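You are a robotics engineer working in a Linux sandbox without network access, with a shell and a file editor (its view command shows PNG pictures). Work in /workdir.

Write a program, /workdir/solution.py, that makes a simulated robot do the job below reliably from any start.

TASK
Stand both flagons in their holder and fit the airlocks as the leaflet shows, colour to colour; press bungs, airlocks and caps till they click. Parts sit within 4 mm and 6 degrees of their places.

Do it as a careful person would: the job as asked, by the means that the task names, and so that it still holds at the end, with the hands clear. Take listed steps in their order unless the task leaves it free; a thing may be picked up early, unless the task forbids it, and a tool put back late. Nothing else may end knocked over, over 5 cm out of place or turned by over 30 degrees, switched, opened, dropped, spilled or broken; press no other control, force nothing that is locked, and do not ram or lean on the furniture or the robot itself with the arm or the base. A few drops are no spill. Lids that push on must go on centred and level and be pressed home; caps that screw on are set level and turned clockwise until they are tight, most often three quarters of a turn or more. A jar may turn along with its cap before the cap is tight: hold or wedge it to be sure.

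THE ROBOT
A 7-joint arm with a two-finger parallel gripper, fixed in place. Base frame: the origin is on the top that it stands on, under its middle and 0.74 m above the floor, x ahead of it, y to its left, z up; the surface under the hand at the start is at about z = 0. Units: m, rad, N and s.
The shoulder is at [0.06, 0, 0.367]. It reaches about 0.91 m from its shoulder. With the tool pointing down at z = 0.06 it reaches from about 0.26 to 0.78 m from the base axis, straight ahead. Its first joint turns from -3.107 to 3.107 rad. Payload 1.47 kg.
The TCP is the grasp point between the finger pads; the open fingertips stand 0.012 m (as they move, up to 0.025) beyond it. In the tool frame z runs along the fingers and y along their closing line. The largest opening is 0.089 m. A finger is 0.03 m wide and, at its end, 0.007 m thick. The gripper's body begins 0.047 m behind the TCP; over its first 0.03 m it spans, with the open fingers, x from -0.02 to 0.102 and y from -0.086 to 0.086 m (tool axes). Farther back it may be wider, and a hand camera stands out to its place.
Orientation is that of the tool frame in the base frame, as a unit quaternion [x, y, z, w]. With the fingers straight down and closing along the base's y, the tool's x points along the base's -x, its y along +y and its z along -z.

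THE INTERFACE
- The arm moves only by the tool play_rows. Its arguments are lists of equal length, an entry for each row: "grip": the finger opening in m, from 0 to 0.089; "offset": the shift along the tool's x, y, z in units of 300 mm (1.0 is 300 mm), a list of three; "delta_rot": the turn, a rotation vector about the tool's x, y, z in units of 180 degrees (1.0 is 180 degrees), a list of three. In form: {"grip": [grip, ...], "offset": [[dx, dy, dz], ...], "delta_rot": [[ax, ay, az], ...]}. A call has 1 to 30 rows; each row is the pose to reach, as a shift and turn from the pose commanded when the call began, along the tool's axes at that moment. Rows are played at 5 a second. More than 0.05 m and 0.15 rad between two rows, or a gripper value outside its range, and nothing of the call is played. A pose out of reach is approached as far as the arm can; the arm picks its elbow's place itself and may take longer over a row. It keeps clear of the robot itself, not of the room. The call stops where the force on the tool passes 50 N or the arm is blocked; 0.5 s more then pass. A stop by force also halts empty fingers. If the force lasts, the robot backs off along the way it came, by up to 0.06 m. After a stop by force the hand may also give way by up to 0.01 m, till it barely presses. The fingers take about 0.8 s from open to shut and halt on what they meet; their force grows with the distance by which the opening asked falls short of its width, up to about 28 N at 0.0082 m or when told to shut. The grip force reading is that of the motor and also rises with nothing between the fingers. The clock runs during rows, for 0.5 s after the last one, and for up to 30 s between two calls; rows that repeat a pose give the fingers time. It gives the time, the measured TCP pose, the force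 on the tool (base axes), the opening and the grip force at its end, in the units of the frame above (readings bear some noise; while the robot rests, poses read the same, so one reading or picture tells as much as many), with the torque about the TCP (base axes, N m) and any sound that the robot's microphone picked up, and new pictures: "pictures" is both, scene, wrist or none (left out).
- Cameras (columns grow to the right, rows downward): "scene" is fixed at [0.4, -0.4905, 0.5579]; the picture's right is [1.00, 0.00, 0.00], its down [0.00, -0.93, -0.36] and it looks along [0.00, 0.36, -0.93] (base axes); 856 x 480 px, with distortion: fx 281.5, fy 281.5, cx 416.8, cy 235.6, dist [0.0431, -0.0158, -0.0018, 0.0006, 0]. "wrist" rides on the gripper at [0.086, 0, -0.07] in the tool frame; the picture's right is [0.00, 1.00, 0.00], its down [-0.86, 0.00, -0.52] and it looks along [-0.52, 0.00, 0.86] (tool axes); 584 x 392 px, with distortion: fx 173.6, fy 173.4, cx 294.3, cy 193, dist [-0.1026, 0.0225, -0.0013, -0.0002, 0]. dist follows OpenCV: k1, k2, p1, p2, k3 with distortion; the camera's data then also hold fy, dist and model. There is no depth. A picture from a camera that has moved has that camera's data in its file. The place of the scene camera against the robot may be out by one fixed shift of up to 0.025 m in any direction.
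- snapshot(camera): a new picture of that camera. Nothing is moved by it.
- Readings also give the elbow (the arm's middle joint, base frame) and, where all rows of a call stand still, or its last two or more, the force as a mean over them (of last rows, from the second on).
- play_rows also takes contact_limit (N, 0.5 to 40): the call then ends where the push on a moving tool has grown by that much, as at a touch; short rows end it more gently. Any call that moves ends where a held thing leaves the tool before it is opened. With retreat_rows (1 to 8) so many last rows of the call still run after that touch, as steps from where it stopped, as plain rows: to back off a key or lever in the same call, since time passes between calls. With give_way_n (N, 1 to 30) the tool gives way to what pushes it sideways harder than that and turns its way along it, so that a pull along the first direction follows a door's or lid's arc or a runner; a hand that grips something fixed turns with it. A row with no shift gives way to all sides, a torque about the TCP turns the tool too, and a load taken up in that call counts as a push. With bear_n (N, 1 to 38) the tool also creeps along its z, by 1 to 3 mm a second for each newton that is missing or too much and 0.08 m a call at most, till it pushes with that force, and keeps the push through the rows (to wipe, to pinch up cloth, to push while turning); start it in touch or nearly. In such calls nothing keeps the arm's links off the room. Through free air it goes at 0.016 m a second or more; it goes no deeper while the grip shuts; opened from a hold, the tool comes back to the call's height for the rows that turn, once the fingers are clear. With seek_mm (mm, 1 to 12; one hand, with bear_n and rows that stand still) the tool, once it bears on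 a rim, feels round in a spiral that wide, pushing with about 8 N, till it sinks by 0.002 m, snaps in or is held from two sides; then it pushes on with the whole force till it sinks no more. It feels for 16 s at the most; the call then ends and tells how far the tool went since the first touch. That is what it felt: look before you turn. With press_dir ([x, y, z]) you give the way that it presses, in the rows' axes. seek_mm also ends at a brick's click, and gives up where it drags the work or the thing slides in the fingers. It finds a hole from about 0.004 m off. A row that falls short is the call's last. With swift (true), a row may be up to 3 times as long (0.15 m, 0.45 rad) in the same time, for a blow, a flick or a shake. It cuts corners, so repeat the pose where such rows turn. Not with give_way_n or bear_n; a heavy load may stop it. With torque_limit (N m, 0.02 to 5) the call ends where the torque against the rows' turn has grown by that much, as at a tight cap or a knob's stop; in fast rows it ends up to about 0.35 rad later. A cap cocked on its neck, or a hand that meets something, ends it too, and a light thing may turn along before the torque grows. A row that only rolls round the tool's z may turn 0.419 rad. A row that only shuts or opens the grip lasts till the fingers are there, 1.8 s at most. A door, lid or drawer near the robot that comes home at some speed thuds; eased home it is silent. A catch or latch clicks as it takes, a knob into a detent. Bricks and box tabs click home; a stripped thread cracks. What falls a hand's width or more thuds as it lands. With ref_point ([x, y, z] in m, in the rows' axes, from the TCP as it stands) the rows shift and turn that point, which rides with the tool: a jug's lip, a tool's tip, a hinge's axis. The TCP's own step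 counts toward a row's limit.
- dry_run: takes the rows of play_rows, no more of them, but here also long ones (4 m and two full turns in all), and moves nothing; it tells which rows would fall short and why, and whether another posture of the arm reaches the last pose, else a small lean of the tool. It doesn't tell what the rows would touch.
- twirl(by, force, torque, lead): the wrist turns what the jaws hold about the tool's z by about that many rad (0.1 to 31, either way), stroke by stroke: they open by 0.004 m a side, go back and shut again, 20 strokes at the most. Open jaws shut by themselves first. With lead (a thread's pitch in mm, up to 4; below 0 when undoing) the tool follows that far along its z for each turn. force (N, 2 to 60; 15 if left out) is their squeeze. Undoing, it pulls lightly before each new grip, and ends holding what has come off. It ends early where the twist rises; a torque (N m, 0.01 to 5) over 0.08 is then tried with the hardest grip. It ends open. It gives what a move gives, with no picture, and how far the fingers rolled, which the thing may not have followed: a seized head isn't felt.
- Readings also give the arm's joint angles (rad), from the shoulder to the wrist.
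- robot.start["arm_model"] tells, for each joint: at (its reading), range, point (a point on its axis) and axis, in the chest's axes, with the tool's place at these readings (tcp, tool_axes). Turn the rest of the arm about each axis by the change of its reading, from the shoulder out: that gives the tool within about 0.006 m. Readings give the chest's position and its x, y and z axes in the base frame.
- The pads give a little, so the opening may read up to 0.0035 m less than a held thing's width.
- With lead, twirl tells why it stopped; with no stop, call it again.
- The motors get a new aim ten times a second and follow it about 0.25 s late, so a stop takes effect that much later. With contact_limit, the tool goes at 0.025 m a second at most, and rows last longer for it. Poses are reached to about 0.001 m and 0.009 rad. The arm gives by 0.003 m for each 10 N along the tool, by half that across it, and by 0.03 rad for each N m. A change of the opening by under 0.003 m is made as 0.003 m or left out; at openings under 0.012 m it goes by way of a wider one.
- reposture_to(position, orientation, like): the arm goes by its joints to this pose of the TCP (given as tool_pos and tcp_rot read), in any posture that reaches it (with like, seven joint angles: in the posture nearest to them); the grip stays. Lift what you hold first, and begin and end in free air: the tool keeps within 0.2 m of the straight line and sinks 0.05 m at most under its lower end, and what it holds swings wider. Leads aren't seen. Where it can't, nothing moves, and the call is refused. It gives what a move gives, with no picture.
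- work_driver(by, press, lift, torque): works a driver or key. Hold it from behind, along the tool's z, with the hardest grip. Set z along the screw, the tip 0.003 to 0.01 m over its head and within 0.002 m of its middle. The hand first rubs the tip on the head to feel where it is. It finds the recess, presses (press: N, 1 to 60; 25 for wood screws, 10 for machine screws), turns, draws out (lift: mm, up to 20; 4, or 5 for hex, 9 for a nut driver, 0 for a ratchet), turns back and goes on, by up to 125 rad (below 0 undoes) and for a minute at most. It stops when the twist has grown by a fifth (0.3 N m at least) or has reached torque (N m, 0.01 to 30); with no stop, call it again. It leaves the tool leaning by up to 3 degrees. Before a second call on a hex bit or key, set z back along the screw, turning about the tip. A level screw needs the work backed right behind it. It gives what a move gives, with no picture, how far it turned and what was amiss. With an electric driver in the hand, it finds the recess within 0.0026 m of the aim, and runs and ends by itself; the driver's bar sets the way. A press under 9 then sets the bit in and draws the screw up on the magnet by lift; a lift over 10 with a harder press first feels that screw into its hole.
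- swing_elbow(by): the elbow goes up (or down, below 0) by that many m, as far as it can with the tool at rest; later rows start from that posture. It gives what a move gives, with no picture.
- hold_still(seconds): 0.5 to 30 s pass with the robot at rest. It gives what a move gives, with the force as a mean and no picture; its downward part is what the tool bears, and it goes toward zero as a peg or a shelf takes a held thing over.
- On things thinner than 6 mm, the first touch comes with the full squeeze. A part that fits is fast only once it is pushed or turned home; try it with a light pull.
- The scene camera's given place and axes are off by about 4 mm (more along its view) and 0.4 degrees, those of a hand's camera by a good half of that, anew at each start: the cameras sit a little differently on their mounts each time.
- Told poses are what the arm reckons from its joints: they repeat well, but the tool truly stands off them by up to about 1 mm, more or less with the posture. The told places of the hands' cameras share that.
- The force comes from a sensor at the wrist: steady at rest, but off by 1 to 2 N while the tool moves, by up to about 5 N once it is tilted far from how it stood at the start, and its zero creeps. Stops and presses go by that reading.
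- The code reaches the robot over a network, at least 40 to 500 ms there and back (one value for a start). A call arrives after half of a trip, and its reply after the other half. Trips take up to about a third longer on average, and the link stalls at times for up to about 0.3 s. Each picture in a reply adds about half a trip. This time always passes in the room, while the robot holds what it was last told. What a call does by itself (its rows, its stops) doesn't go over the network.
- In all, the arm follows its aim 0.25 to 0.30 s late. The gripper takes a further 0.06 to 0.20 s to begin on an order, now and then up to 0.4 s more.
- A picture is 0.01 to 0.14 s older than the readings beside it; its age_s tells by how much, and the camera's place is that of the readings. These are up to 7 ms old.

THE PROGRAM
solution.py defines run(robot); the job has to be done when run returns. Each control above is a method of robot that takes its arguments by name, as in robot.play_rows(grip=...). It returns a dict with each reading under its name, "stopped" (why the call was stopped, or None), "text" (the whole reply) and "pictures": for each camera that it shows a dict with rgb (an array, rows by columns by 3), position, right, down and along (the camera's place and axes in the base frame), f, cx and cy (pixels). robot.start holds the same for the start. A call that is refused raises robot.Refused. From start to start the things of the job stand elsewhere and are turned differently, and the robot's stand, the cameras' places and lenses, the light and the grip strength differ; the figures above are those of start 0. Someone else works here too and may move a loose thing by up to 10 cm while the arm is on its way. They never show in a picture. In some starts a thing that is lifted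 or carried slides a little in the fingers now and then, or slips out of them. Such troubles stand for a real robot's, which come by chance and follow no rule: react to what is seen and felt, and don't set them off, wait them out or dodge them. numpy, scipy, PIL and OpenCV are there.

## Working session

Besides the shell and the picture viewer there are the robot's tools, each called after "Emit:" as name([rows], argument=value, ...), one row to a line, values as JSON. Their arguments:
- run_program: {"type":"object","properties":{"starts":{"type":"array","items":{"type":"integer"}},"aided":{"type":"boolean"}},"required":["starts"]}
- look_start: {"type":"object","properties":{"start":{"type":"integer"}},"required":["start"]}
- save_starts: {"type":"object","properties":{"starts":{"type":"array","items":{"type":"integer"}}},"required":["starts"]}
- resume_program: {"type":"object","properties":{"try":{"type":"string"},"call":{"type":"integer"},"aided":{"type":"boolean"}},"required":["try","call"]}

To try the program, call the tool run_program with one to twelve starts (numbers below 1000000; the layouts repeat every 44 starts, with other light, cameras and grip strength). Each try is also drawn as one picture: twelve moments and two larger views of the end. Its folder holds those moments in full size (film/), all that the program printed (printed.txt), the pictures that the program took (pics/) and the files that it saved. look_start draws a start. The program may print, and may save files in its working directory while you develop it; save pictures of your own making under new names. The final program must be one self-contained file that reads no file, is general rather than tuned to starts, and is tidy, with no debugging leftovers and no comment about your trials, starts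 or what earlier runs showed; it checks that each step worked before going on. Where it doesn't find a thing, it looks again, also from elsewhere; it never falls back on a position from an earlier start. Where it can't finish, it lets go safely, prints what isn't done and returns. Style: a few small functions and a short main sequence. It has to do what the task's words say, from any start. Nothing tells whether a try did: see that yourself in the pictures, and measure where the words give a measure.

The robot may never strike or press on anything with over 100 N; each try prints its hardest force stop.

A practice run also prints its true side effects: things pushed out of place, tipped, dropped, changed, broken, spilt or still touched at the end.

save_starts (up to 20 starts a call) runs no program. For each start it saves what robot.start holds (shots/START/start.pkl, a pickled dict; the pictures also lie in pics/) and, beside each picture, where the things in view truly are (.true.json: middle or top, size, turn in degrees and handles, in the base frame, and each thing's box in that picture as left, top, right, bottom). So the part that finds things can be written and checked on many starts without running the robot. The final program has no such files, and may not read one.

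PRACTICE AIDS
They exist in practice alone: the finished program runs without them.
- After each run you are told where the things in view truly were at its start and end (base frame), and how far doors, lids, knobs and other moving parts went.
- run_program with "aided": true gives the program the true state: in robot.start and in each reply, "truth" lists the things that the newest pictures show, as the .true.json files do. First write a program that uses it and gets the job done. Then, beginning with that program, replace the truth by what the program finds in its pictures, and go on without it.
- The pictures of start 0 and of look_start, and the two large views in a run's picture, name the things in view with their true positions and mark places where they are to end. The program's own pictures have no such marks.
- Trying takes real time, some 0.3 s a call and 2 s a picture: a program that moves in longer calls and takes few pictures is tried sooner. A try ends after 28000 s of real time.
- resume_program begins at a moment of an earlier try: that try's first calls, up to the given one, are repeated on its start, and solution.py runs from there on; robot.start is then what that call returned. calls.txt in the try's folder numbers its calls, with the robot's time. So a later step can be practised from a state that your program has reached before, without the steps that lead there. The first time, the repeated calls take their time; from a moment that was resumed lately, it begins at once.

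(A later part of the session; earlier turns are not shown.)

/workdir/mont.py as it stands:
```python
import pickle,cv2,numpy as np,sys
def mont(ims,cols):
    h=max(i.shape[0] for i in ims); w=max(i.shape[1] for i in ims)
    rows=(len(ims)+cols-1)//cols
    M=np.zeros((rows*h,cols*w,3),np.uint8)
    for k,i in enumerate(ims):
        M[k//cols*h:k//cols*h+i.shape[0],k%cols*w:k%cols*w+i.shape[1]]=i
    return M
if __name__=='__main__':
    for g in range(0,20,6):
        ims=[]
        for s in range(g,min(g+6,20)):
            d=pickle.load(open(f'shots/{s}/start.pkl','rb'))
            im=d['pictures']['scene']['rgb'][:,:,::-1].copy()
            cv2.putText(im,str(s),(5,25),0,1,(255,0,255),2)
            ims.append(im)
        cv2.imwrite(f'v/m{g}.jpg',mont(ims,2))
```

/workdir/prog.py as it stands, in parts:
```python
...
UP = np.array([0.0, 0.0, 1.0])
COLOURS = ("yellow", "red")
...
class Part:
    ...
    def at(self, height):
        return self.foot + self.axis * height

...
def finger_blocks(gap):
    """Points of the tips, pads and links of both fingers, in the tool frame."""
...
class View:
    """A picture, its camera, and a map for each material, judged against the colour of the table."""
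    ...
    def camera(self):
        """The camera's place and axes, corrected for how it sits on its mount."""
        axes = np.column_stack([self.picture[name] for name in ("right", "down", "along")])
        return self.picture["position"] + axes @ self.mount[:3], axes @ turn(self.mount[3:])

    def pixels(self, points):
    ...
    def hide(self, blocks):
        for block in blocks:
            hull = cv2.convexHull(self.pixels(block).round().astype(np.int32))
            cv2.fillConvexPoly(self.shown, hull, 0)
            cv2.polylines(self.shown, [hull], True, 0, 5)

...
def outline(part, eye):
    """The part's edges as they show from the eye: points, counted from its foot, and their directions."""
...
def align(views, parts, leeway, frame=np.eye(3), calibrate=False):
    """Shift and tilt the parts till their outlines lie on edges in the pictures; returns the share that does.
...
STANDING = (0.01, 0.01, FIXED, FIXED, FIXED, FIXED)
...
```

Emit:
run_program(starts=[0,2,7,9,13,15,22,23,24,25,27,42], aided=true)

```text
start 0: the program ran to its end; ended at 46 s after 29 calls; force stops 0; side effects: none; picture: runs/020_start0/film.png
truly, at the start (base frame, m): flower brew flagon middle [0.085, -0.208, 0.068], turned 80.0 degrees; airlock bell middle [0.378, -0.687, 0.016], turned 60.0 degrees; root brew flagon middle [0.366, -0.392, 0.068], turned 82.0 degrees; airlock bell middle [0.174, -0.023, 0.016], turned -180.0 degrees; yellow bung middle [0.107, -0.585, 0.014], turned 141.0 degrees; yellow airlock middle [0.305, -0.183, 0.017], turned -81.0 degrees; yellow airlock cap middle [0.262, -0.657, 0.006], turned -21.0 degrees; red bung middle [0.353, -0.517, 0.014], turned -120.0 degrees; red airlock middle [0.267, -0.652, 0.028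], turned -95.0 degrees; red airlock cap middle [0.381, -0.242, 0.006], turned -62.0 degrees
truly, at the end (base frame, m): flower brew flagon middle [0.085, -0.208, 0.068], turned 80.0 degrees; airlock bell middle [0.378, -0.687, 0.016], turned 60.0 degrees; root brew flagon middle [0.366, -0.392, 0.068], turned 82.0 degrees; airlock bell middle [0.174, -0.023, 0.016], turned -180.0 degrees; yellow bung middle [0.107, -0.585, 0.014], turned 141.0 degrees; yellow airlock middle [0.305, -0.183, 0.017], turned -81.0 degrees; yellow airlock cap middle [0.262, -0.657, 0.006], turned -21.0 degrees; red bung middle [0.353, -0.517, 0.014], turned -120.0 degrees; red airlock middle [0.267, -0.652, 0.028], turned -95.0 degrees; red airlock cap middle [0.381, -0.242, 0.006], turned -62.0 degrees; airlock block middle [0.083, -0.41, 0.017], turned 90.0 degrees; airlock leaflet middle [-0.126, -0.414, 0.133], turned 90.0 degrees; leaf blotter middle [0.163, -0.792, 0.016], turned 180.0 degrees

start 2: the program ran to its end; ended at 51 s after 32 calls; force stops 0; side effects: none; picture: runs/020_start2/film.png
truly, at the start (base frame, m): flower brew flagon middle [0.206, -0.244, 0.068], turned 70.0 degrees; airlock bell middle [0.193, -0.763, 0.016], turned -107.0 degrees; root brew flagon middle [0.347, -0.618, 0.068], turned 49.0 degrees; airlock bell middle [0.241, -0.129, 0.016], turned 11.0 degrees; yellow bung middle [0.311, -0.386, 0.014], turned -54.0 degrees; yellow airlock middle [0.314, -0.231, 0.017], turned 134.0 degrees; yellow airlock cap middle [0.21, -0.653, 0.006], turned -66.0 degrees; red bung middle [0.13, -0.339, 0.014], turned -118.0 degrees; red airlock middle [0.297, -0.3, 0.017], turned -100.0 degrees; red airlock cap middle [0.057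, -0.305, 0.006], turned -54.0 degrees; airlock leaflet middle [-0.101, -0.471, 0.133], turned 92.0 degrees; airlock block middle [0.083, -0.46, 0.017], turned 90.0 degrees
truly, at the end (base frame, m): flower brew flagon middle [0.206, -0.244, 0.068], turned 70.0 degrees; airlock bell middle [0.193, -0.763, 0.016], turned -107.0 degrees; root brew flagon middle [0.347, -0.618, 0.068], turned 49.0 degrees; airlock bell middle [0.241, -0.129, 0.016], turned 11.0 degrees; yellow bung middle [0.311, -0.386, 0.014], turned -54.0 degrees; yellow airlock middle [0.314, -0.231, 0.017], turned 134.0 degrees; yellow airlock cap middle [0.21, -0.653, 0.006], turned -66.0 degrees; red bung middle [0.13, -0.339, 0.014], turned -118.0 degrees; red airlock middle [0.297, -0.3, 0.017], turned -100.0 degrees; red airlock cap middle [0.057, -0.305, 0.006], turned -54.0 degrees; airlock block middle [0.083, -0.46, 0.017], turned 90.0 degrees; airlock leaflet middle [-0.101, -0.471, 0.133], turned 92.0 degrees; leaf blotter middle [0.163, -0.842, 0.016], turned 180.0 degrees

start 7: the program ran to its end; ended at 57 s after 30 calls; force stops 0; side effects: none; picture: runs/020_start7/film.png
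truly, at the start (base frame, m): flower brew flagon middle [0.428, -0.003, 0.068], turned 52.0 degrees; airlock bell middle [0.389, -0.319, 0.016], turned 139.0 degrees; root brew flagon middle [0.507, -0.39, 0.068], turned -59.0 degrees; airlock bell middle [0.332, 0.077, 0.016], turned 116.0 degrees; yellow bung middle [0.672, -0.185, 0.014], turned 89.0 degrees; yellow airlock middle [0.342, -0.149, 0.049], turned 49.0 degrees; yellow airlock cap middle [0.388, -0.418, 0.006], turned -116.0 degrees; red bung middle [0.212, -0.159, 0.014], turned -42.0 degrees; red airlock middle [0.275, -0.194, 0.051], turned 86.0 degrees; red airlock cap middle [0.496, -0.111, 0.006], turned -43.0 degrees; airlock block middle [0.294, -0.227, 0.017], turned 120.0 degrees; leaf blotter middle [0.64, -0.48, 0.016], turned -135.0 degrees; airlock leaflet middle [0.136, -0.387, 0.133], turned 137.0 degrees; short slatted rest middle [0.67, -0.511, 0.007], turned 135.0 degrees
truly, at the end (base frame, m): flower brew flagon middle [0.428, -0.003, 0.068], turned 52.0 degrees; airlock bell middle [0.389, -0.319, 0.016], turned 139.0 degrees; root brew flagon middle [0.507, -0.39, 0.068], turned -59.0 degrees; airlock bell middle [0.332, 0.077, 0.016], turned 116.0 degrees; yellow bung middle [0.672, -0.185, 0.014], turned 89.0 degrees; yellow airlock middle [0.342, -0.149, 0.049], turned 49.0 degrees; yellow airlock cap middle [0.388, -0.418, 0.006], turned -116.0 degrees; red bung middle [0.212, -0.159, 0.014], turned -42.0 degrees; red airlock middle [0.275, -0.194, 0.051], turned 86.0 degrees; red airlock cap middle [0.496, -0.111, 0.006], turned -43.0 degrees; airlock block middle [0.294, -0.227, 0.017], turned 120.0 degrees; airlock leaflet middle [0.136, -0.387, 0.133], turned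 137.0 degrees; leaf blotter middle [0.64, -0.48, 0.016], turned -135.0 degrees

start 9: the program ran to its end; ended at 46 s after 28 calls; force stops 0; side effects: none; picture: runs/020_start9/film.png
truly, at the start (base frame, m): flower brew flagon middle [0.192, -0.111, 0.068], turned 53.0 degrees; airlock bell middle [0.116, -0.732, 0.016], turned -60.0 degrees; root brew flagon middle [-0.008, -0.713, 0.068], turned 3.0 degrees; airlock bell middle [0.28, -0.531, 0.016], turned -106.0 degrees; yellow bung middle [0.091, -0.449, 0.014], turned -8.0 degrees; yellow airlock middle [0.014, -0.581, 0.017], turned 52.0 degrees; yellow airlock cap middle [0.123, -0.623, 0.006], turned -56.0 degrees; red bung middle [0.226, -0.375, 0.014], turned 82.0 degrees; red airlock middle [0.134, -0.292, 0.017], turned 114.0 degrees; red airlock cap middle [0.258, -0.283, 0.006], turned 162.0 degrees; airlock leaflet middle [-0.162, -0.509, 0.133], turned 89.0 degrees; airlock block middle [0.033, -0.46, 0.017], turned 90.0 degrees
truly, at the end (base frame, m): flower brew flagon middle [0.192, -0.111, 0.068], turned 53.0 degrees; airlock bell middle [0.116, -0.732, 0.016], turned -60.0 degrees; root brew flagon middle [-0.008, -0.713, 0.068], turned 3.0 degrees; airlock bell middle [0.28, -0.531, 0.016], turned -106.0 degrees; yellow bung middle [0.091, -0.449, 0.014], turned -8.0 degrees; yellow airlock middle [0.014, -0.581, 0.017], turned 52.0 degrees; yellow airlock cap middle [0.123, -0.623, 0.006], turned -56.0 degrees; red bung middle [0.226, -0.375, 0.014], turned 82.0 degrees; red airlock middle [0.134, -0.292, 0.017], turned 114.0 degrees; red airlock cap middle [0.258, -0.283, 0.006], turned 162.0 degrees; airlock block middle [0.033, -0.46, 0.017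], turned 90.0 degrees; airlock leaflet middle [-0.162, -0.509, 0.133], turned 89.0 degrees; leaf blotter middle [0.113, -0.842, 0.016], turned 180.0 degrees
a move was refused (it found no way there; nothing moved)

start 13: the program ran to its end; ended at 53 s after 29 calls; force stops 0; side effects: none; picture: runs/020_start13/film.png
truly, at the start (base frame, m): flower brew flagon middle [0.388, -0.294, 0.068], turned -108.0 degrees; airlock bell middle [0.302, -0.693, 0.016], turned 175.0 degrees; root brew flagon middle [0.078, -0.594, 0.068], turned -89.0 degrees; airlock bell middle [0.304, -0.368, 0.016], turned 63.0 degrees; yellow bung middle [0.235, -0.637, 0.014], turned 61.0 degrees; yellow airlock middle [0.14, -0.394, 0.017], turned 180.0 degrees; yellow airlock cap middle [0.363, -0.498, 0.006], turned -79.0 degrees; red bung middle [0.259, -0.235, 0.014], turned -18.0 degrees; red airlock middle [0.189, -0.494, 0.049], turned -38.0 degrees; red airlock cap middle [0.139, -0.197, 0.006], turned 94.0 degrees
truly, at the end (base frame, m): flower brew flagon middle [0.388, -0.294, 0.068], turned -108.0 degrees; airlock bell middle [0.302, -0.693, 0.016], turned 175.0 degrees; root brew flagon middle [0.078, -0.594, 0.068], turned -89.0 degrees; airlock bell middle [0.304, -0.368, 0.016], turned 63.0 degrees; yellow bung middle [0.235, -0.637, 0.014], turned 61.0 degrees; yellow airlock middle [0.14, -0.394, 0.017], turned 180.0 degrees; yellow airlock cap middle [0.363, -0.498, 0.006], turned -79.0 degrees; red bung middle [0.259, -0.235, 0.014], turned -18.0 degrees; red airlock middle [0.189, -0.494, 0.049], turned -38.0 degrees; red airlock cap middle [0.139, -0.197, 0.006], turned 94.0 degrees; airlock block middle [0.097, -0.412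, 0.017], turned 94.0 degrees; airlock leaflet middle [-0.105, -0.373, 0.133], turned 88.0 degrees; leaf blotter middle [0.163, -0.792, 0.016], turned 180.0 degrees

start 15: the program ran to its end; ended at 55 s after 32 calls; force stops 0; side effects: none; picture: runs/020_start15/film.png
truly, at the start (base frame, m): flower brew flagon middle [0.294, 0.258, 0.068], turned -103.0 degrees; airlock bell middle [0.379, 0.561, 0.016], turned -148.0 degrees; root brew flagon middle [0.106, 0.535, 0.068], turned 177.0 degrees; airlock bell middle [0.381, 0.304, 0.016], turned 41.0 degrees; yellow bung middle [0.126, 0.631, 0.014], turned 135.0 degrees; yellow airlock middle [0.268, 0.409, 0.049], turned 142.0 degrees; yellow airlock cap middle [0.323, 0.718, 0.006], turned 71.0 degrees; red bung middle [0.101, 0.307, 0.014], turned 18.0 degrees; red airlock middle [0.255, 0.655, 0.017], turned 42.0 degrees; red airlock cap middle [0.186, 0.231, 0.006], turned -116.0 degrees
truly, at the end (base frame, m): flower brew flagon middle [0.294, 0.258, 0.068], turned -103.0 degrees; airlock bell middle [0.379, 0.561, 0.016], turned -148.0 degrees; root brew flagon middle [0.106, 0.535, 0.068], turned 177.0 degrees; airlock bell middle [0.381, 0.304, 0.016], turned 41.0 degrees; yellow bung middle [0.126, 0.631, 0.014], turned 135.0 degrees; yellow airlock middle [0.268, 0.409, 0.049], turned 142.0 degrees; yellow airlock cap middle [0.323, 0.718, 0.006], turned 71.0 degrees; red bung middle [0.101, 0.307, 0.014], turned 18.0 degrees; red airlock middle [0.255, 0.655, 0.017], turned 42.0 degrees; red airlock cap middle [0.186, 0.231, 0.006], turned -116.0 degrees; airlock block middle [0.367, 0.46, 0.017], turned -90.0 degrees; airlock leaflet middle [0.545, 0.34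, 0.133], turned -83.0 degrees; leaf blotter middle [0.287, 0.842, 0.016], turned 0.0 degrees

start 22: the program ran to its end; ended at 50 s after 29 calls; force stops 0; side effects: none; picture: runs/020_start22/film.png
truly, at the start (base frame, m): flower brew flagon middle [0.198, -0.201, 0.068], turned 98.0 degrees; airlock bell middle [0.098, -0.714, 0.016], turned 121.0 degrees; root brew flagon middle [0.067, -0.59, 0.068], turned 1.0 degrees; airlock bell middle [0.326, -0.28, 0.016], turned 173.0 degrees; yellow bung middle [0.412, -0.58, 0.014], turned -45.0 degrees; yellow airlock middle [0.035, -0.366, 0.017], turned -122.0 degrees; yellow airlock cap middle [0.319, -0.475, 0.006], turned -130.0 degrees; red bung middle [0.324, -0.186, 0.014], turned 127.0 degrees; red airlock middle [0.272, -0.688, 0.017], turned -66.0 degrees; red airlock cap middle [0.102, -0.275, 0.006], turned 106.0 degrees; airlock leaflet middle [-0.121, -0.41, 0.133], turned 90.0 degrees; airlock block middle [0.083, -0.431, 0.017], turned 89.0 degrees
truly, at the end (base frame, m): flower brew flagon middle [0.198, -0.201, 0.068], turned 98.0 degrees; airlock bell middle [0.098, -0.714, 0.016], turned 121.0 degrees; root brew flagon middle [0.067, -0.59, 0.068], turned 1.0 degrees; airlock bell middle [0.326, -0.28, 0.016], turned 173.0 degrees; yellow bung middle [0.412, -0.58, 0.014], turned -45.0 degrees; yellow airlock middle [0.035, -0.366, 0.017], turned -122.0 degrees; yellow airlock cap middle [0.319, -0.475, 0.006], turned -130.0 degrees; red bung middle [0.324, -0.186, 0.014], turned 127.0 degrees; red airlock middle [0.272, -0.688, 0.017], turned -66.0 degrees; red airlock cap middle [0.102, -0.275, 0.006], turned 106.0 degrees; airlock block middle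 [0.083, -0.431, 0.017], turned 89.0 degrees; airlock leaflet middle [-0.121, -0.41, 0.133], turned 90.0 degrees; leaf blotter middle [0.163, -0.792, 0.016], turned 180.0 degrees

start 23: the program ran to its end; ended at 55 s after 34 calls; force stops 0; side effects: none; picture: runs/020_start23/film.png
truly, at the start (base frame, m): flower brew flagon middle [0.678, -0.459, 0.068], turned -159.0 degrees; airlock bell middle [0.179, -0.186, 0.016], turned -97.0 degrees; root brew flagon middle [0.352, 0.042, 0.068], turned 60.0 degrees; airlock bell middle [0.386, -0.189, 0.016], turned 78.0 degrees; yellow bung middle [0.384, 0.205, 0.014], turned 66.0 degrees; yellow airlock middle [0.523, -0.119, 0.029], turned -37.0 degrees; yellow airlock cap middle [0.316, -0.156, 0.006], turned -12.0 degrees; red bung middle [0.357, -0.308, 0.014], turned -132.0 degrees; red airlock middle [0.48, 0.06, 0.017], turned 32.0 degrees; red airlock cap middle [0.469, -0.233, 0.006], turned 179.0 degrees; airlock block middle [0.571, -0.052, 0.017], turned -45.0 degrees; airlock leaflet middle [0.771, 0.016, 0.133], turned -39.0 degrees; leaf blotter middle [0.244, 0.162, 0.016], turned 45.0 degrees; short slatted rest middle [0.214, 0.192, 0.007], turned -45.0 degrees
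truly, at the end (base frame, m): flower brew flagon middle [0.678, -0.459, 0.068], turned -159.0 degrees; airlock bell middle [0.179, -0.186, 0.016], turned -97.0 degrees; root brew flagon middle [0.352, 0.042, 0.068], turned 60.0 degrees; airlock bell middle [0.386, -0.189, 0.016], turned 78.0 degrees; yellow bung middle [0.384, 0.205, 0.014], turned 66.0 degrees; yellow airlock middle [0.523, -0.119, 0.029], turned -37.0 degrees; yellow airlock cap middle [0.316, -0.156, 0.006], turned -12.0 degrees; red bung middle [0.357, -0.308, 0.014], turned -132.0 degrees; red airlock middle [0.48, 0.06, 0.017], turned 32.0 degrees; red airlock cap middle [0.469, -0.233, 0.006], turned 179.0 degrees; airlock block middle [0.571, -0.052, 0.017], turned -45.0 degrees; airlock leaflet middle [0.771, 0.016, 0.133], turned -39.0 degrees; leaf blotter middle [0.244, 0.162, 0.016], turned 45.0 degrees

start 24: the program ran to its end; ended at 51 s after 32 calls; force stops 0; side effects: none; picture: runs/020_start24/film.png
truly, at the start (base frame, m): flower brew flagon middle [0.132, -0.262, 0.068], turned 56.0 degrees; airlock bell middle [0.283, -0.716, 0.016], turned 154.0 degrees; root brew flagon middle [0.1, -0.681, 0.068], turned -162.0 degrees; airlock bell middle [0.299, -0.466, 0.016], turned 73.0 degrees; yellow bung middle [0.218, -0.681, 0.014], turned 59.0 degrees; yellow airlock middle [0.3, -0.354, 0.017], turned 28.0 degrees; yellow airlock cap middle [0.393, -0.478, 0.006], turned -133.0 degrees; red bung middle [0.354, -0.266, 0.014], turned 69.0 degrees; red airlock middle [0.116, -0.432, 0.017], turned 107.0 degrees; red airlock cap middle [0.28, -0.313, 0.006], turned -6.0 degrees; airlock leaflet middle [-0.106, -0.514, 0.133], turned 97.0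 degrees; airlock block middle [0.1, -0.524, 0.017], turned 76.0 degrees
truly, at the end (base frame, m): flower brew flagon middle [0.132, -0.262, 0.068], turned 56.0 degrees; airlock bell middle [0.283, -0.716, 0.016], turned 154.0 degrees; root brew flagon middle [0.1, -0.681, 0.068], turned -162.0 degrees; airlock bell middle [0.299, -0.466, 0.016], turned 73.0 degrees; yellow bung middle [0.218, -0.681, 0.014], turned 59.0 degrees; yellow airlock middle [0.3, -0.354, 0.017], turned 28.0 degrees; yellow airlock cap middle [0.393, -0.478, 0.006], turned -133.0 degrees; red bung middle [0.354, -0.266, 0.014], turned 69.0 degrees; red airlock middle [0.116, -0.432, 0.017], turned 107.0 degrees; red airlock cap middle [0.28, -0.313, 0.006], turned -6.0 degrees; airlock block middle [0.1, -0.524, 0.017], turned 76.0 degrees; airlock leaflet middle [-0.106, -0.514, 0.133], turned 97.0 degrees; leaf blotter middle [0.163, -0.842, 0.016], turned 180.0 degrees

start 25: the program ran to its end; ended at 47 s after 27 calls; force stops 0; side effects: none; picture: runs/020_start25/film.png
truly, at the start (base frame, m): flower brew flagon middle [0.812, 0.235, 0.068], turned -6.0 degrees; airlock bell middle [0.449, 0.418, 0.016], turned -76.0 degrees; root brew flagon middle [0.258, 0.235, 0.068], turned 116.0 degrees; airlock bell middle [0.73, 0.398, 0.016], turned 75.0 degrees; yellow bung middle [0.357, 0.274, 0.014], turned 149.0 degrees; yellow airlock middle [0.82, 0.156, 0.017], turned 169.0 degrees; yellow airlock cap middle [0.442, 0.081, 0.006], turned 134.0 degrees; red bung middle [0.721, 0.085, 0.014], turned 154.0 degrees; red airlock middle [0.449, 0.343, 0.016], turned 55.0 degrees; red airlock cap middle [0.541, 0.091, 0.006], turned 37.0 degrees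; leaf blotter middle [0.158, 0.287, 0.016], turned 90.0 degrees; short slatted rest middle [0.115, 0.287, 0.007], turned 0.0 degrees; corrugated card middle [0.072, 0.287, 0.016], turned 90.0 degrees; airlock block middle [0.54, 0.367, 0.017], turned 0.0 degrees; wing nut middle [-0.055, 0.342, 0.009], turned 15.0 degrees
truly, at the end (base frame, m): flower brew flagon middle [0.812, 0.235, 0.068], turned -6.0 degrees; airlock bell middle [0.449, 0.418, 0.016], turned -76.0 degrees; root brew flagon middle [0.258, 0.235, 0.068], turned 116.0 degrees; airlock bell middle [0.73, 0.398, 0.016], turned 75.0 degrees; yellow bung middle [0.357, 0.274, 0.014], turned 149.0 degrees; yellow airlock middle [0.82, 0.156, 0.017], turned 169.0 degrees; yellow airlock cap middle [0.442, 0.081, 0.006], turned 134.0 degrees; red bung middle [0.721, 0.085, 0.014], turned 154.0 degrees; red airlock middle [0.449, 0.343, 0.016], turned 55.0 degrees; red airlock cap middle [0.541, 0.091, 0.006], turned 37.0 degrees; airlock block middle [0.54, 0.367, 0.017], turned 0.0 degrees; airlock leaflet middle [0.569, 0.58, 0.133], turned -2.0 degrees; leaf blotter middle [0.158, 0.287, 0.016], turned 90.0 degrees
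no clear way for the arm

start 27: the program ran to its end; ended at 45 s after 29 calls; force stops 0; side effects: none; picture: runs/020_start27/film.png
truly, at the start (base frame, m): flower brew flagon middle [0.19, -0.126, 0.068], turned 113.0 degrees; airlock bell middle [0.299, -0.414, 0.016], turned 16.0 degrees; root brew flagon middle [0.149, -0.621, 0.068], turned -57.0 degrees; airlock bell middle [0.031, -0.248, 0.016], turned 144.0 degrees; yellow bung middle [0.395, -0.575, 0.014], turned -84.0 degrees; yellow airlock middle [0.18, -0.554, 0.017], turned 94.0 degrees; yellow airlock cap middle [0.023, -0.475, 0.006], turned 177.0 degrees; red bung middle [0.381, -0.258, 0.014], turned -44.0 degrees; red airlock middle [0.148, -0.255, 0.027], turned -131.0 degrees; red airlock cap middle [0.089, -0.468, 0.006], turned 126.0 degrees; airlock block middle [0.083, -0.36, 0.017], turned 90.0 degrees
truly, at the end (base frame, m): flower brew flagon middle [0.19, -0.126, 0.068], turned 113.0 degrees; airlock bell middle [0.299, -0.414, 0.016], turned 16.0 degrees; root brew flagon middle [0.149, -0.621, 0.068], turned -57.0 degrees; airlock bell middle [0.031, -0.248, 0.016], turned 144.0 degrees; yellow bung middle [0.395, -0.575, 0.014], turned -84.0 degrees; yellow airlock middle [0.18, -0.554, 0.017], turned 94.0 degrees; yellow airlock cap middle [0.023, -0.475, 0.006], turned 177.0 degrees; red bung middle [0.381, -0.258, 0.014], turned -44.0 degrees; red airlock middle [0.148, -0.255, 0.027], turned -131.0 degrees; red airlock cap middle [0.089, -0.468, 0.006], turned 126.0 degrees; airlock block middle [0.083, -0.36, 0.017], turned 90.0 degrees; airlock leaflet middle [-0.121, -0.36, 0.133], turned 90.0 degrees; leaf blotter middle [0.163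, -0.742, 0.016], turned 180.0 degrees

start 42: the program ran to its end; ended at 48 s after 27 calls; force stops 0; side effects: none; picture: runs/020_start42/film.png
truly, at the start (base frame, m): flower brew flagon middle [0.378, -0.043, 0.068], turned -41.0 degrees; airlock bell middle [0.468, -0.143, 0.016], turned 129.0 degrees; root brew flagon middle [0.346, -0.423, 0.068], turned 155.0 degrees; airlock bell middle [0.202, -0.02, 0.016], turned 105.0 degrees; yellow bung middle [0.585, -0.282, 0.014], turned -161.0 degrees; yellow airlock middle [0.471, -0.251, 0.017], turned 125.0 degrees; yellow airlock cap middle [0.403, -0.332, 0.006], turned 55.0 degrees; red bung middle [0.309, 0.062, 0.014], turned 35.0 degrees; red airlock middle [0.372, -0.222, 0.033], turned 93.0 degrees; red airlock cap middle [0.162, -0.279, 0.006], turned 41.0 degrees
truly, at the end (base frame, m): flower brew flagon middle [0.378, -0.043, 0.068], turned -41.0 degrees; airlock bell middle [0.468, -0.143, 0.016], turned 129.0 degrees; root brew flagon middle [0.346, -0.423, 0.068], turned 155.0 degrees; airlock bell middle [0.202, -0.02, 0.016], turned 105.0 degrees; yellow bung middle [0.585, -0.282, 0.014], turned -161.0 degrees; yellow airlock middle [0.471, -0.251, 0.017], turned 125.0 degrees; yellow airlock cap middle [0.403, -0.332, 0.006], turned 55.0 degrees; red bung middle [0.309, 0.062, 0.014], turned 35.0 degrees; red airlock middle [0.372, -0.222, 0.033], turned 93.0 degrees; red airlock cap middle [0.162, -0.279, 0.006], turned 41.0 degrees; airlock block middle [0.242, -0.267, 0.017], turned 135.0 degrees; airlock leaflet middle [0.109, -0.438, 0.133], turned 135.0 degrees; leaf blotter middle [0.569, -0.48, 0.016], turned -135.0 degrees
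no clear way for the arm
```

```bash
cd /workdir
cat > logs.py <<'E'
import pickle,glob,cv2,numpy as np
import prog
from prog import *
from mont import mont
np.set_printoptions(precision=3,suppress=True,linewidth=200)
def load(run,start):
    return pickle.load(open(f'runs/{run:03d}_start{start}/log.pkl','rb'))
def starts(run): return sorted(int(f.split('start')[1].split('/')[0]) for f in glob.glob(f'runs/{run:03d}_start*/log.pkl'))
def view(d,mount=None):
    v=View(dict(d['pic'],rgb=cv2.imdecode(d['png'],1)),d['table'],d['mount'] if mount is None else mount)
    v.hide([d['p']+b@d['R'].T for b in finger_blocks(d['gap'])]); v.shown[int(v.picture['cy'])+100:]=0
    return v
LEN=dict(flagon=.135,bung=.027,airlock=.074,bell=.032,cap=.011)
def truths(L):
    T={}
    for d in L:
        t=d['truth'] or []; t=t.get('things',t) if isinstance(t,dict) else t
        for x in t:
            n=x['name']; k=n.split()[-1]; c='red' if n[0]=='r' else 'yellow'
            T[(k,c if k!='bell' else tuple(x['centre']))]=x
    return T
def true_of(T,p):
    c=p.at(LEN[p.kind]/2); X=[x for (k,col),x in T.items() if k==p.kind and (k=='bell' or col==p.colour)]
    if not X: return None,np.full(3,np.nan)
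    x=min(X,key=lambda x:np.linalg.norm(c-x['centre'])); return x,(c-x['centre'])*1e3
def crop(v,parts,c,half=50,S=400,mask=True):
    u,w=v.pixels(c); k=S/(2*half); A=np.array([[k,0,S/2-k*u],[0,k,S/2-k*w]])
    im=v.picture['rgb'].copy()
    if mask: im[v.shown==0]=im[v.shown==0]//2+np.uint8([0,40,40])
    im=cv2.warpAffine(im,A,(S,S),flags=cv2.INTER_CUBIC)[:,:,::-1].copy()
    for p in parts:
        for x,y in v.pixels(p.foot+outline(p,v.camera()[0])[0]): cv2.circle(im,(int((k*(x-u)+S/2)*16),int((k*(y-w)+S/2)*16)),12,(255,255,0),-1,cv2.LINE_AA,4)
    return im
def rings_of(d):
    return [Part('ring',c,d['centre']+d['frame']@[s*.062,0,.012],UP) for c,s in zip(COLOURS,(-1,1))]
E
cat > t_cal.py <<'E'
from logs import *
import time
for s in starts(20):
    L=load(20,s); m=np.zeros(6); V=[view(d,m) for d in L]; R=rings_of(L[-1]); t=time.time()
    q=align(V,R,STANDING,calibrate=True); q=align(V,R,STANDING,calibrate=True)
    T=truths(L); E=[]
    for (k,c),x in T.items():
        if k in('bung','cap'):
            p=Part(k,c,np.array(x['centre'])*[1,1,0],UP); align(V,[p],STANDING); E.append(true_of(T,p)[1][:2])
    print(s,len(V),f'{q:.2f} {time.time()-t:.1f}s',np.round(m*1e3,1),'sp %.1f'%(1e3*np.linalg.norm(R[0].foot-R[1].foot)),np.round(np.ravel(E),1))
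    if s==2: cv2.imwrite('v/a.jpg',mont([crop(v,R,(R[0].foot+R[1].foot)/2,80,600) for v in V[:6]],3))
E
python3 t_cal.py
```

```text
0 9 0.63 3.5s [ 0.3 -1.5 -1.5  4.  -2.8  1.4] sp 123.9 [ 0.4  1.4 -0.1  0.6  0.3  0.6  0.2  1.3]
2 9 0.64 3.7s [-1.2  0.2  0.4  0.1 -1.9 -1.6] sp 123.9 [-0.4  1.  -0.1  1.8 -0.3  1.1 -0.1  0.9]
7 9 0.58 3.3s [-0.6  0.  -3.4  1.   0.3  3.3] sp 123.5 [-0.6 -1.8 -0.8 -0.6 -0.8 -1.6 -1.2 -1.2]
9 8 0.43 3.9s [-0.1 -1.3 -5.5 -3.7  2.1 -8.4] sp 123.3 [-2.   2.9  1.9 -1.3  2.8 -3.3  3.4  1.7]
13 9 0.58 3.4s [-1.1  0.7 -5.7 -0.9 -0.7  0.8] sp 123.7 [ 0.3  0.2 -0.1  0.6  0.1  0.5  0.4  0.3]
15 9 0.44 5.9s [-2.9  1.   1.1 -1.1  0.8  7.6] sp 124.6 [ 0.7 -2.3  2.8  0.3 -1.1 -3.7  0.2 -3.5]
22 9 0.50 4.9s [ 0.5 -0.3 -2.2 -3.5  0.7  1.5] sp 124.6 [ 1.5 -0.4  1.3 -0.6  1.5  0.1  1.4 -0.8]
23 9 0.63 3.5s [ 1.1 -0.1 -2.5 -0.1 -2.2  5.4] sp 124.1 [ 0.5 -1.7 -0.2 -1.7 -1.1 -2.1 -0.5 -1.9]
24 9 0.51 4.7s [-1.2 -2.5 -5.3 -5.5  1.6 -0.3] sp 123.7 [ 2.3  0.5  2.3 -0.5  2.1 -0.   1.9  0.4]
25 8 0.66 3.2s [-1.3  3.3  0.1  3.8  4.3 -0.8] sp 124.0 [-1.2 -1.1 -1.4 -1.1 -1.3 -1.3 -1.3 -0.9]
27 9 0.65 3.4s [ 1.1  1.  -3.7  1.1  1.3 -1.7] sp 124.0 [-0.2 -0.4  0.3 -0.  -0.2 -1.   0.  -0.9]
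42 8 0.64 2.9s [ 0.2  1.2 -0.2 -0.8 -0.5 -0.3] sp 123.9 [0.5 0.3 0.7 1.7 0.8 0.7 0.9 1.4]
```

View /workdir/v/a.jpg

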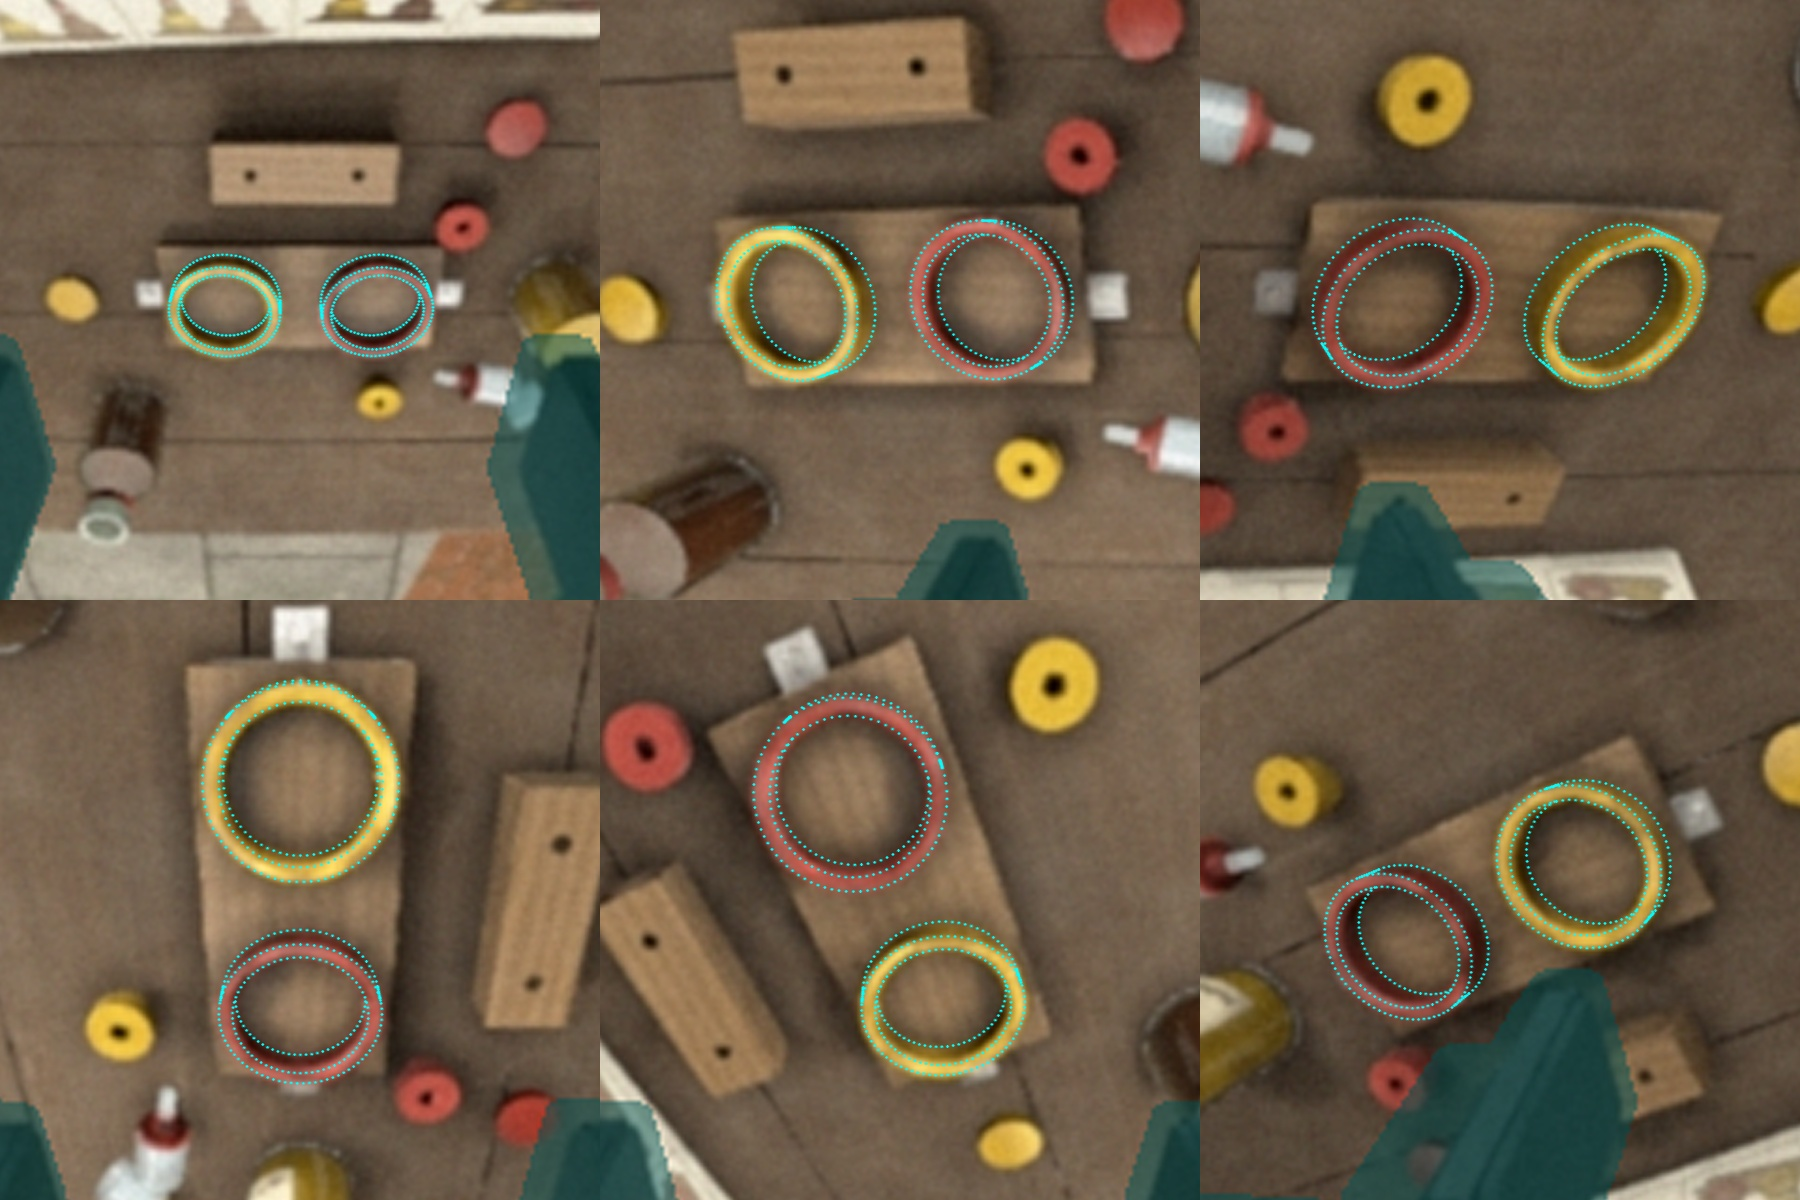

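```bash
cd /workdir && cat > t_cal.py <<'E'
from logs import *
ims=[]
for s in (9,15,24):
    L=load(20,s); m=np.zeros(6); V=[view(d,m) for d in L]; R=rings_of(L[-1])
    for i in range(4): q=align(V,R,STANDING,calibrate=True); print(s,round(q,2),np.round(m*1e3,1))
    for v in V:
        r=[replace(x) for x in R]; q=align([v],r,STANDING); print('  ',round(q,2),np.round([(a.foot-b.foot)[:2]*1e3 for a,b in zip(r,R)],1).ravel(),v.picture['age_s'])
    ims+=[crop(v,R,(R[0].foot+R[1].foot)/2,70,450) for v in V[1:8:2]]
cv2.imwrite('v/a.jpg',mont(ims,4))
E
python3 t_cal.py
```

```text
9 0.43 [-0.2 -1.3 -5.5 -3.7  2.1 -8.5]
9 0.43 [-0.1 -1.3 -5.5 -3.7  2.1 -8.4]
9 0.43 [-0.1 -1.3 -5.5 -3.7  2.1 -8.4]
9 0.43 [-0.1 -1.3 -5.5 -3.7  2.1 -8.4]
   0.74 [-0.7 -0.2 -0.8 -0. ] 0.029
   0.29 [ 1.4  0.6  2.6 -0.1] 0.053
   0.31 [-0.1  2.  -1.8  2.2] 0.054
   0.32 [-1.2 -1.4 -0.7  3. ] 0.035
   0.5 [ 0.1 -0.5  3.8 -6.8] 0.029
   0.7 [ 0.1  0.1  0.4 -0. ] 0.03
   0.72 [ 0.   0.1 -0.1  0. ] 0.041
   0.31 [-0.1 -0.2  1.6 -0.9] 0.042
15 0.35 [-0.6  0.2 -3.  -2.9 -1.4 -6.1]
15 0.44 [-2.9  1.   1.1 -1.1  0.8  7.6]
15 0.44 [-2.9  1.   1.2 -1.   1.   7.8]
15 0.44 [-2.9  1.   1.2 -1.   1.1  7.8]
   0.72 [-0.  -0.5 -0.2 -0.6] 0.043
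   0.54 [-4.1  8.   0.7  1.3] 0.022
   0.55 [0.  2.3 0.4 1.3] 0.018
   0.37 [-0.9 -4.8 -1.  -0.1] 0.031
   0.56 [-0.   7.4  0.4 -1.2] 0.038
   0.55 [0.2 0.  0.5 0.3] 0.034
   0.45 [-6.6 -3.6 -0.7 -0.7] 0.024
   0.36 [-0.4 -0.7  0.6  0.2] 0.048
   0.56 [-0.3  0.4  0.1 -0.2] 0.038
24 0.5 [-1.2 -2.5 -5.3 -5.6  1.5 -0.3]
24 0.51 [-1.2 -2.5 -5.3 -5.5  1.6 -0.3]
24 0.51 [-1.2 -2.5 -5.3 -5.5  1.6 -0.3]
24 0.51 [-1.2 -2.5 -5.3 -5.5  1.6 -0.3]
   0.85 [-0.5 -0.2 -0.  -0.8] 0.071
   0.7 [ 0.3 -0.3  0.2 -0.1] 0.069
   0.34 [ 0.1  1.9  0.8 -4.3] 0.079
   0.57 [ 4.5 -3.3 -1.4  0.3] 0.082
   0.39 [ 1.2 -3.2 -0.5 -0.9] 0.07
   0.36 [-0.3  1.   1.   2.2] 0.07
   0.67 [0.2 0.2 0.2 0.5] 0.076
   0.71 [-0.1  0.1 -0.1 -0.1] 0.092
   0.38 [ 0.6  0.2 -1.4 -0.9] 0.091
```

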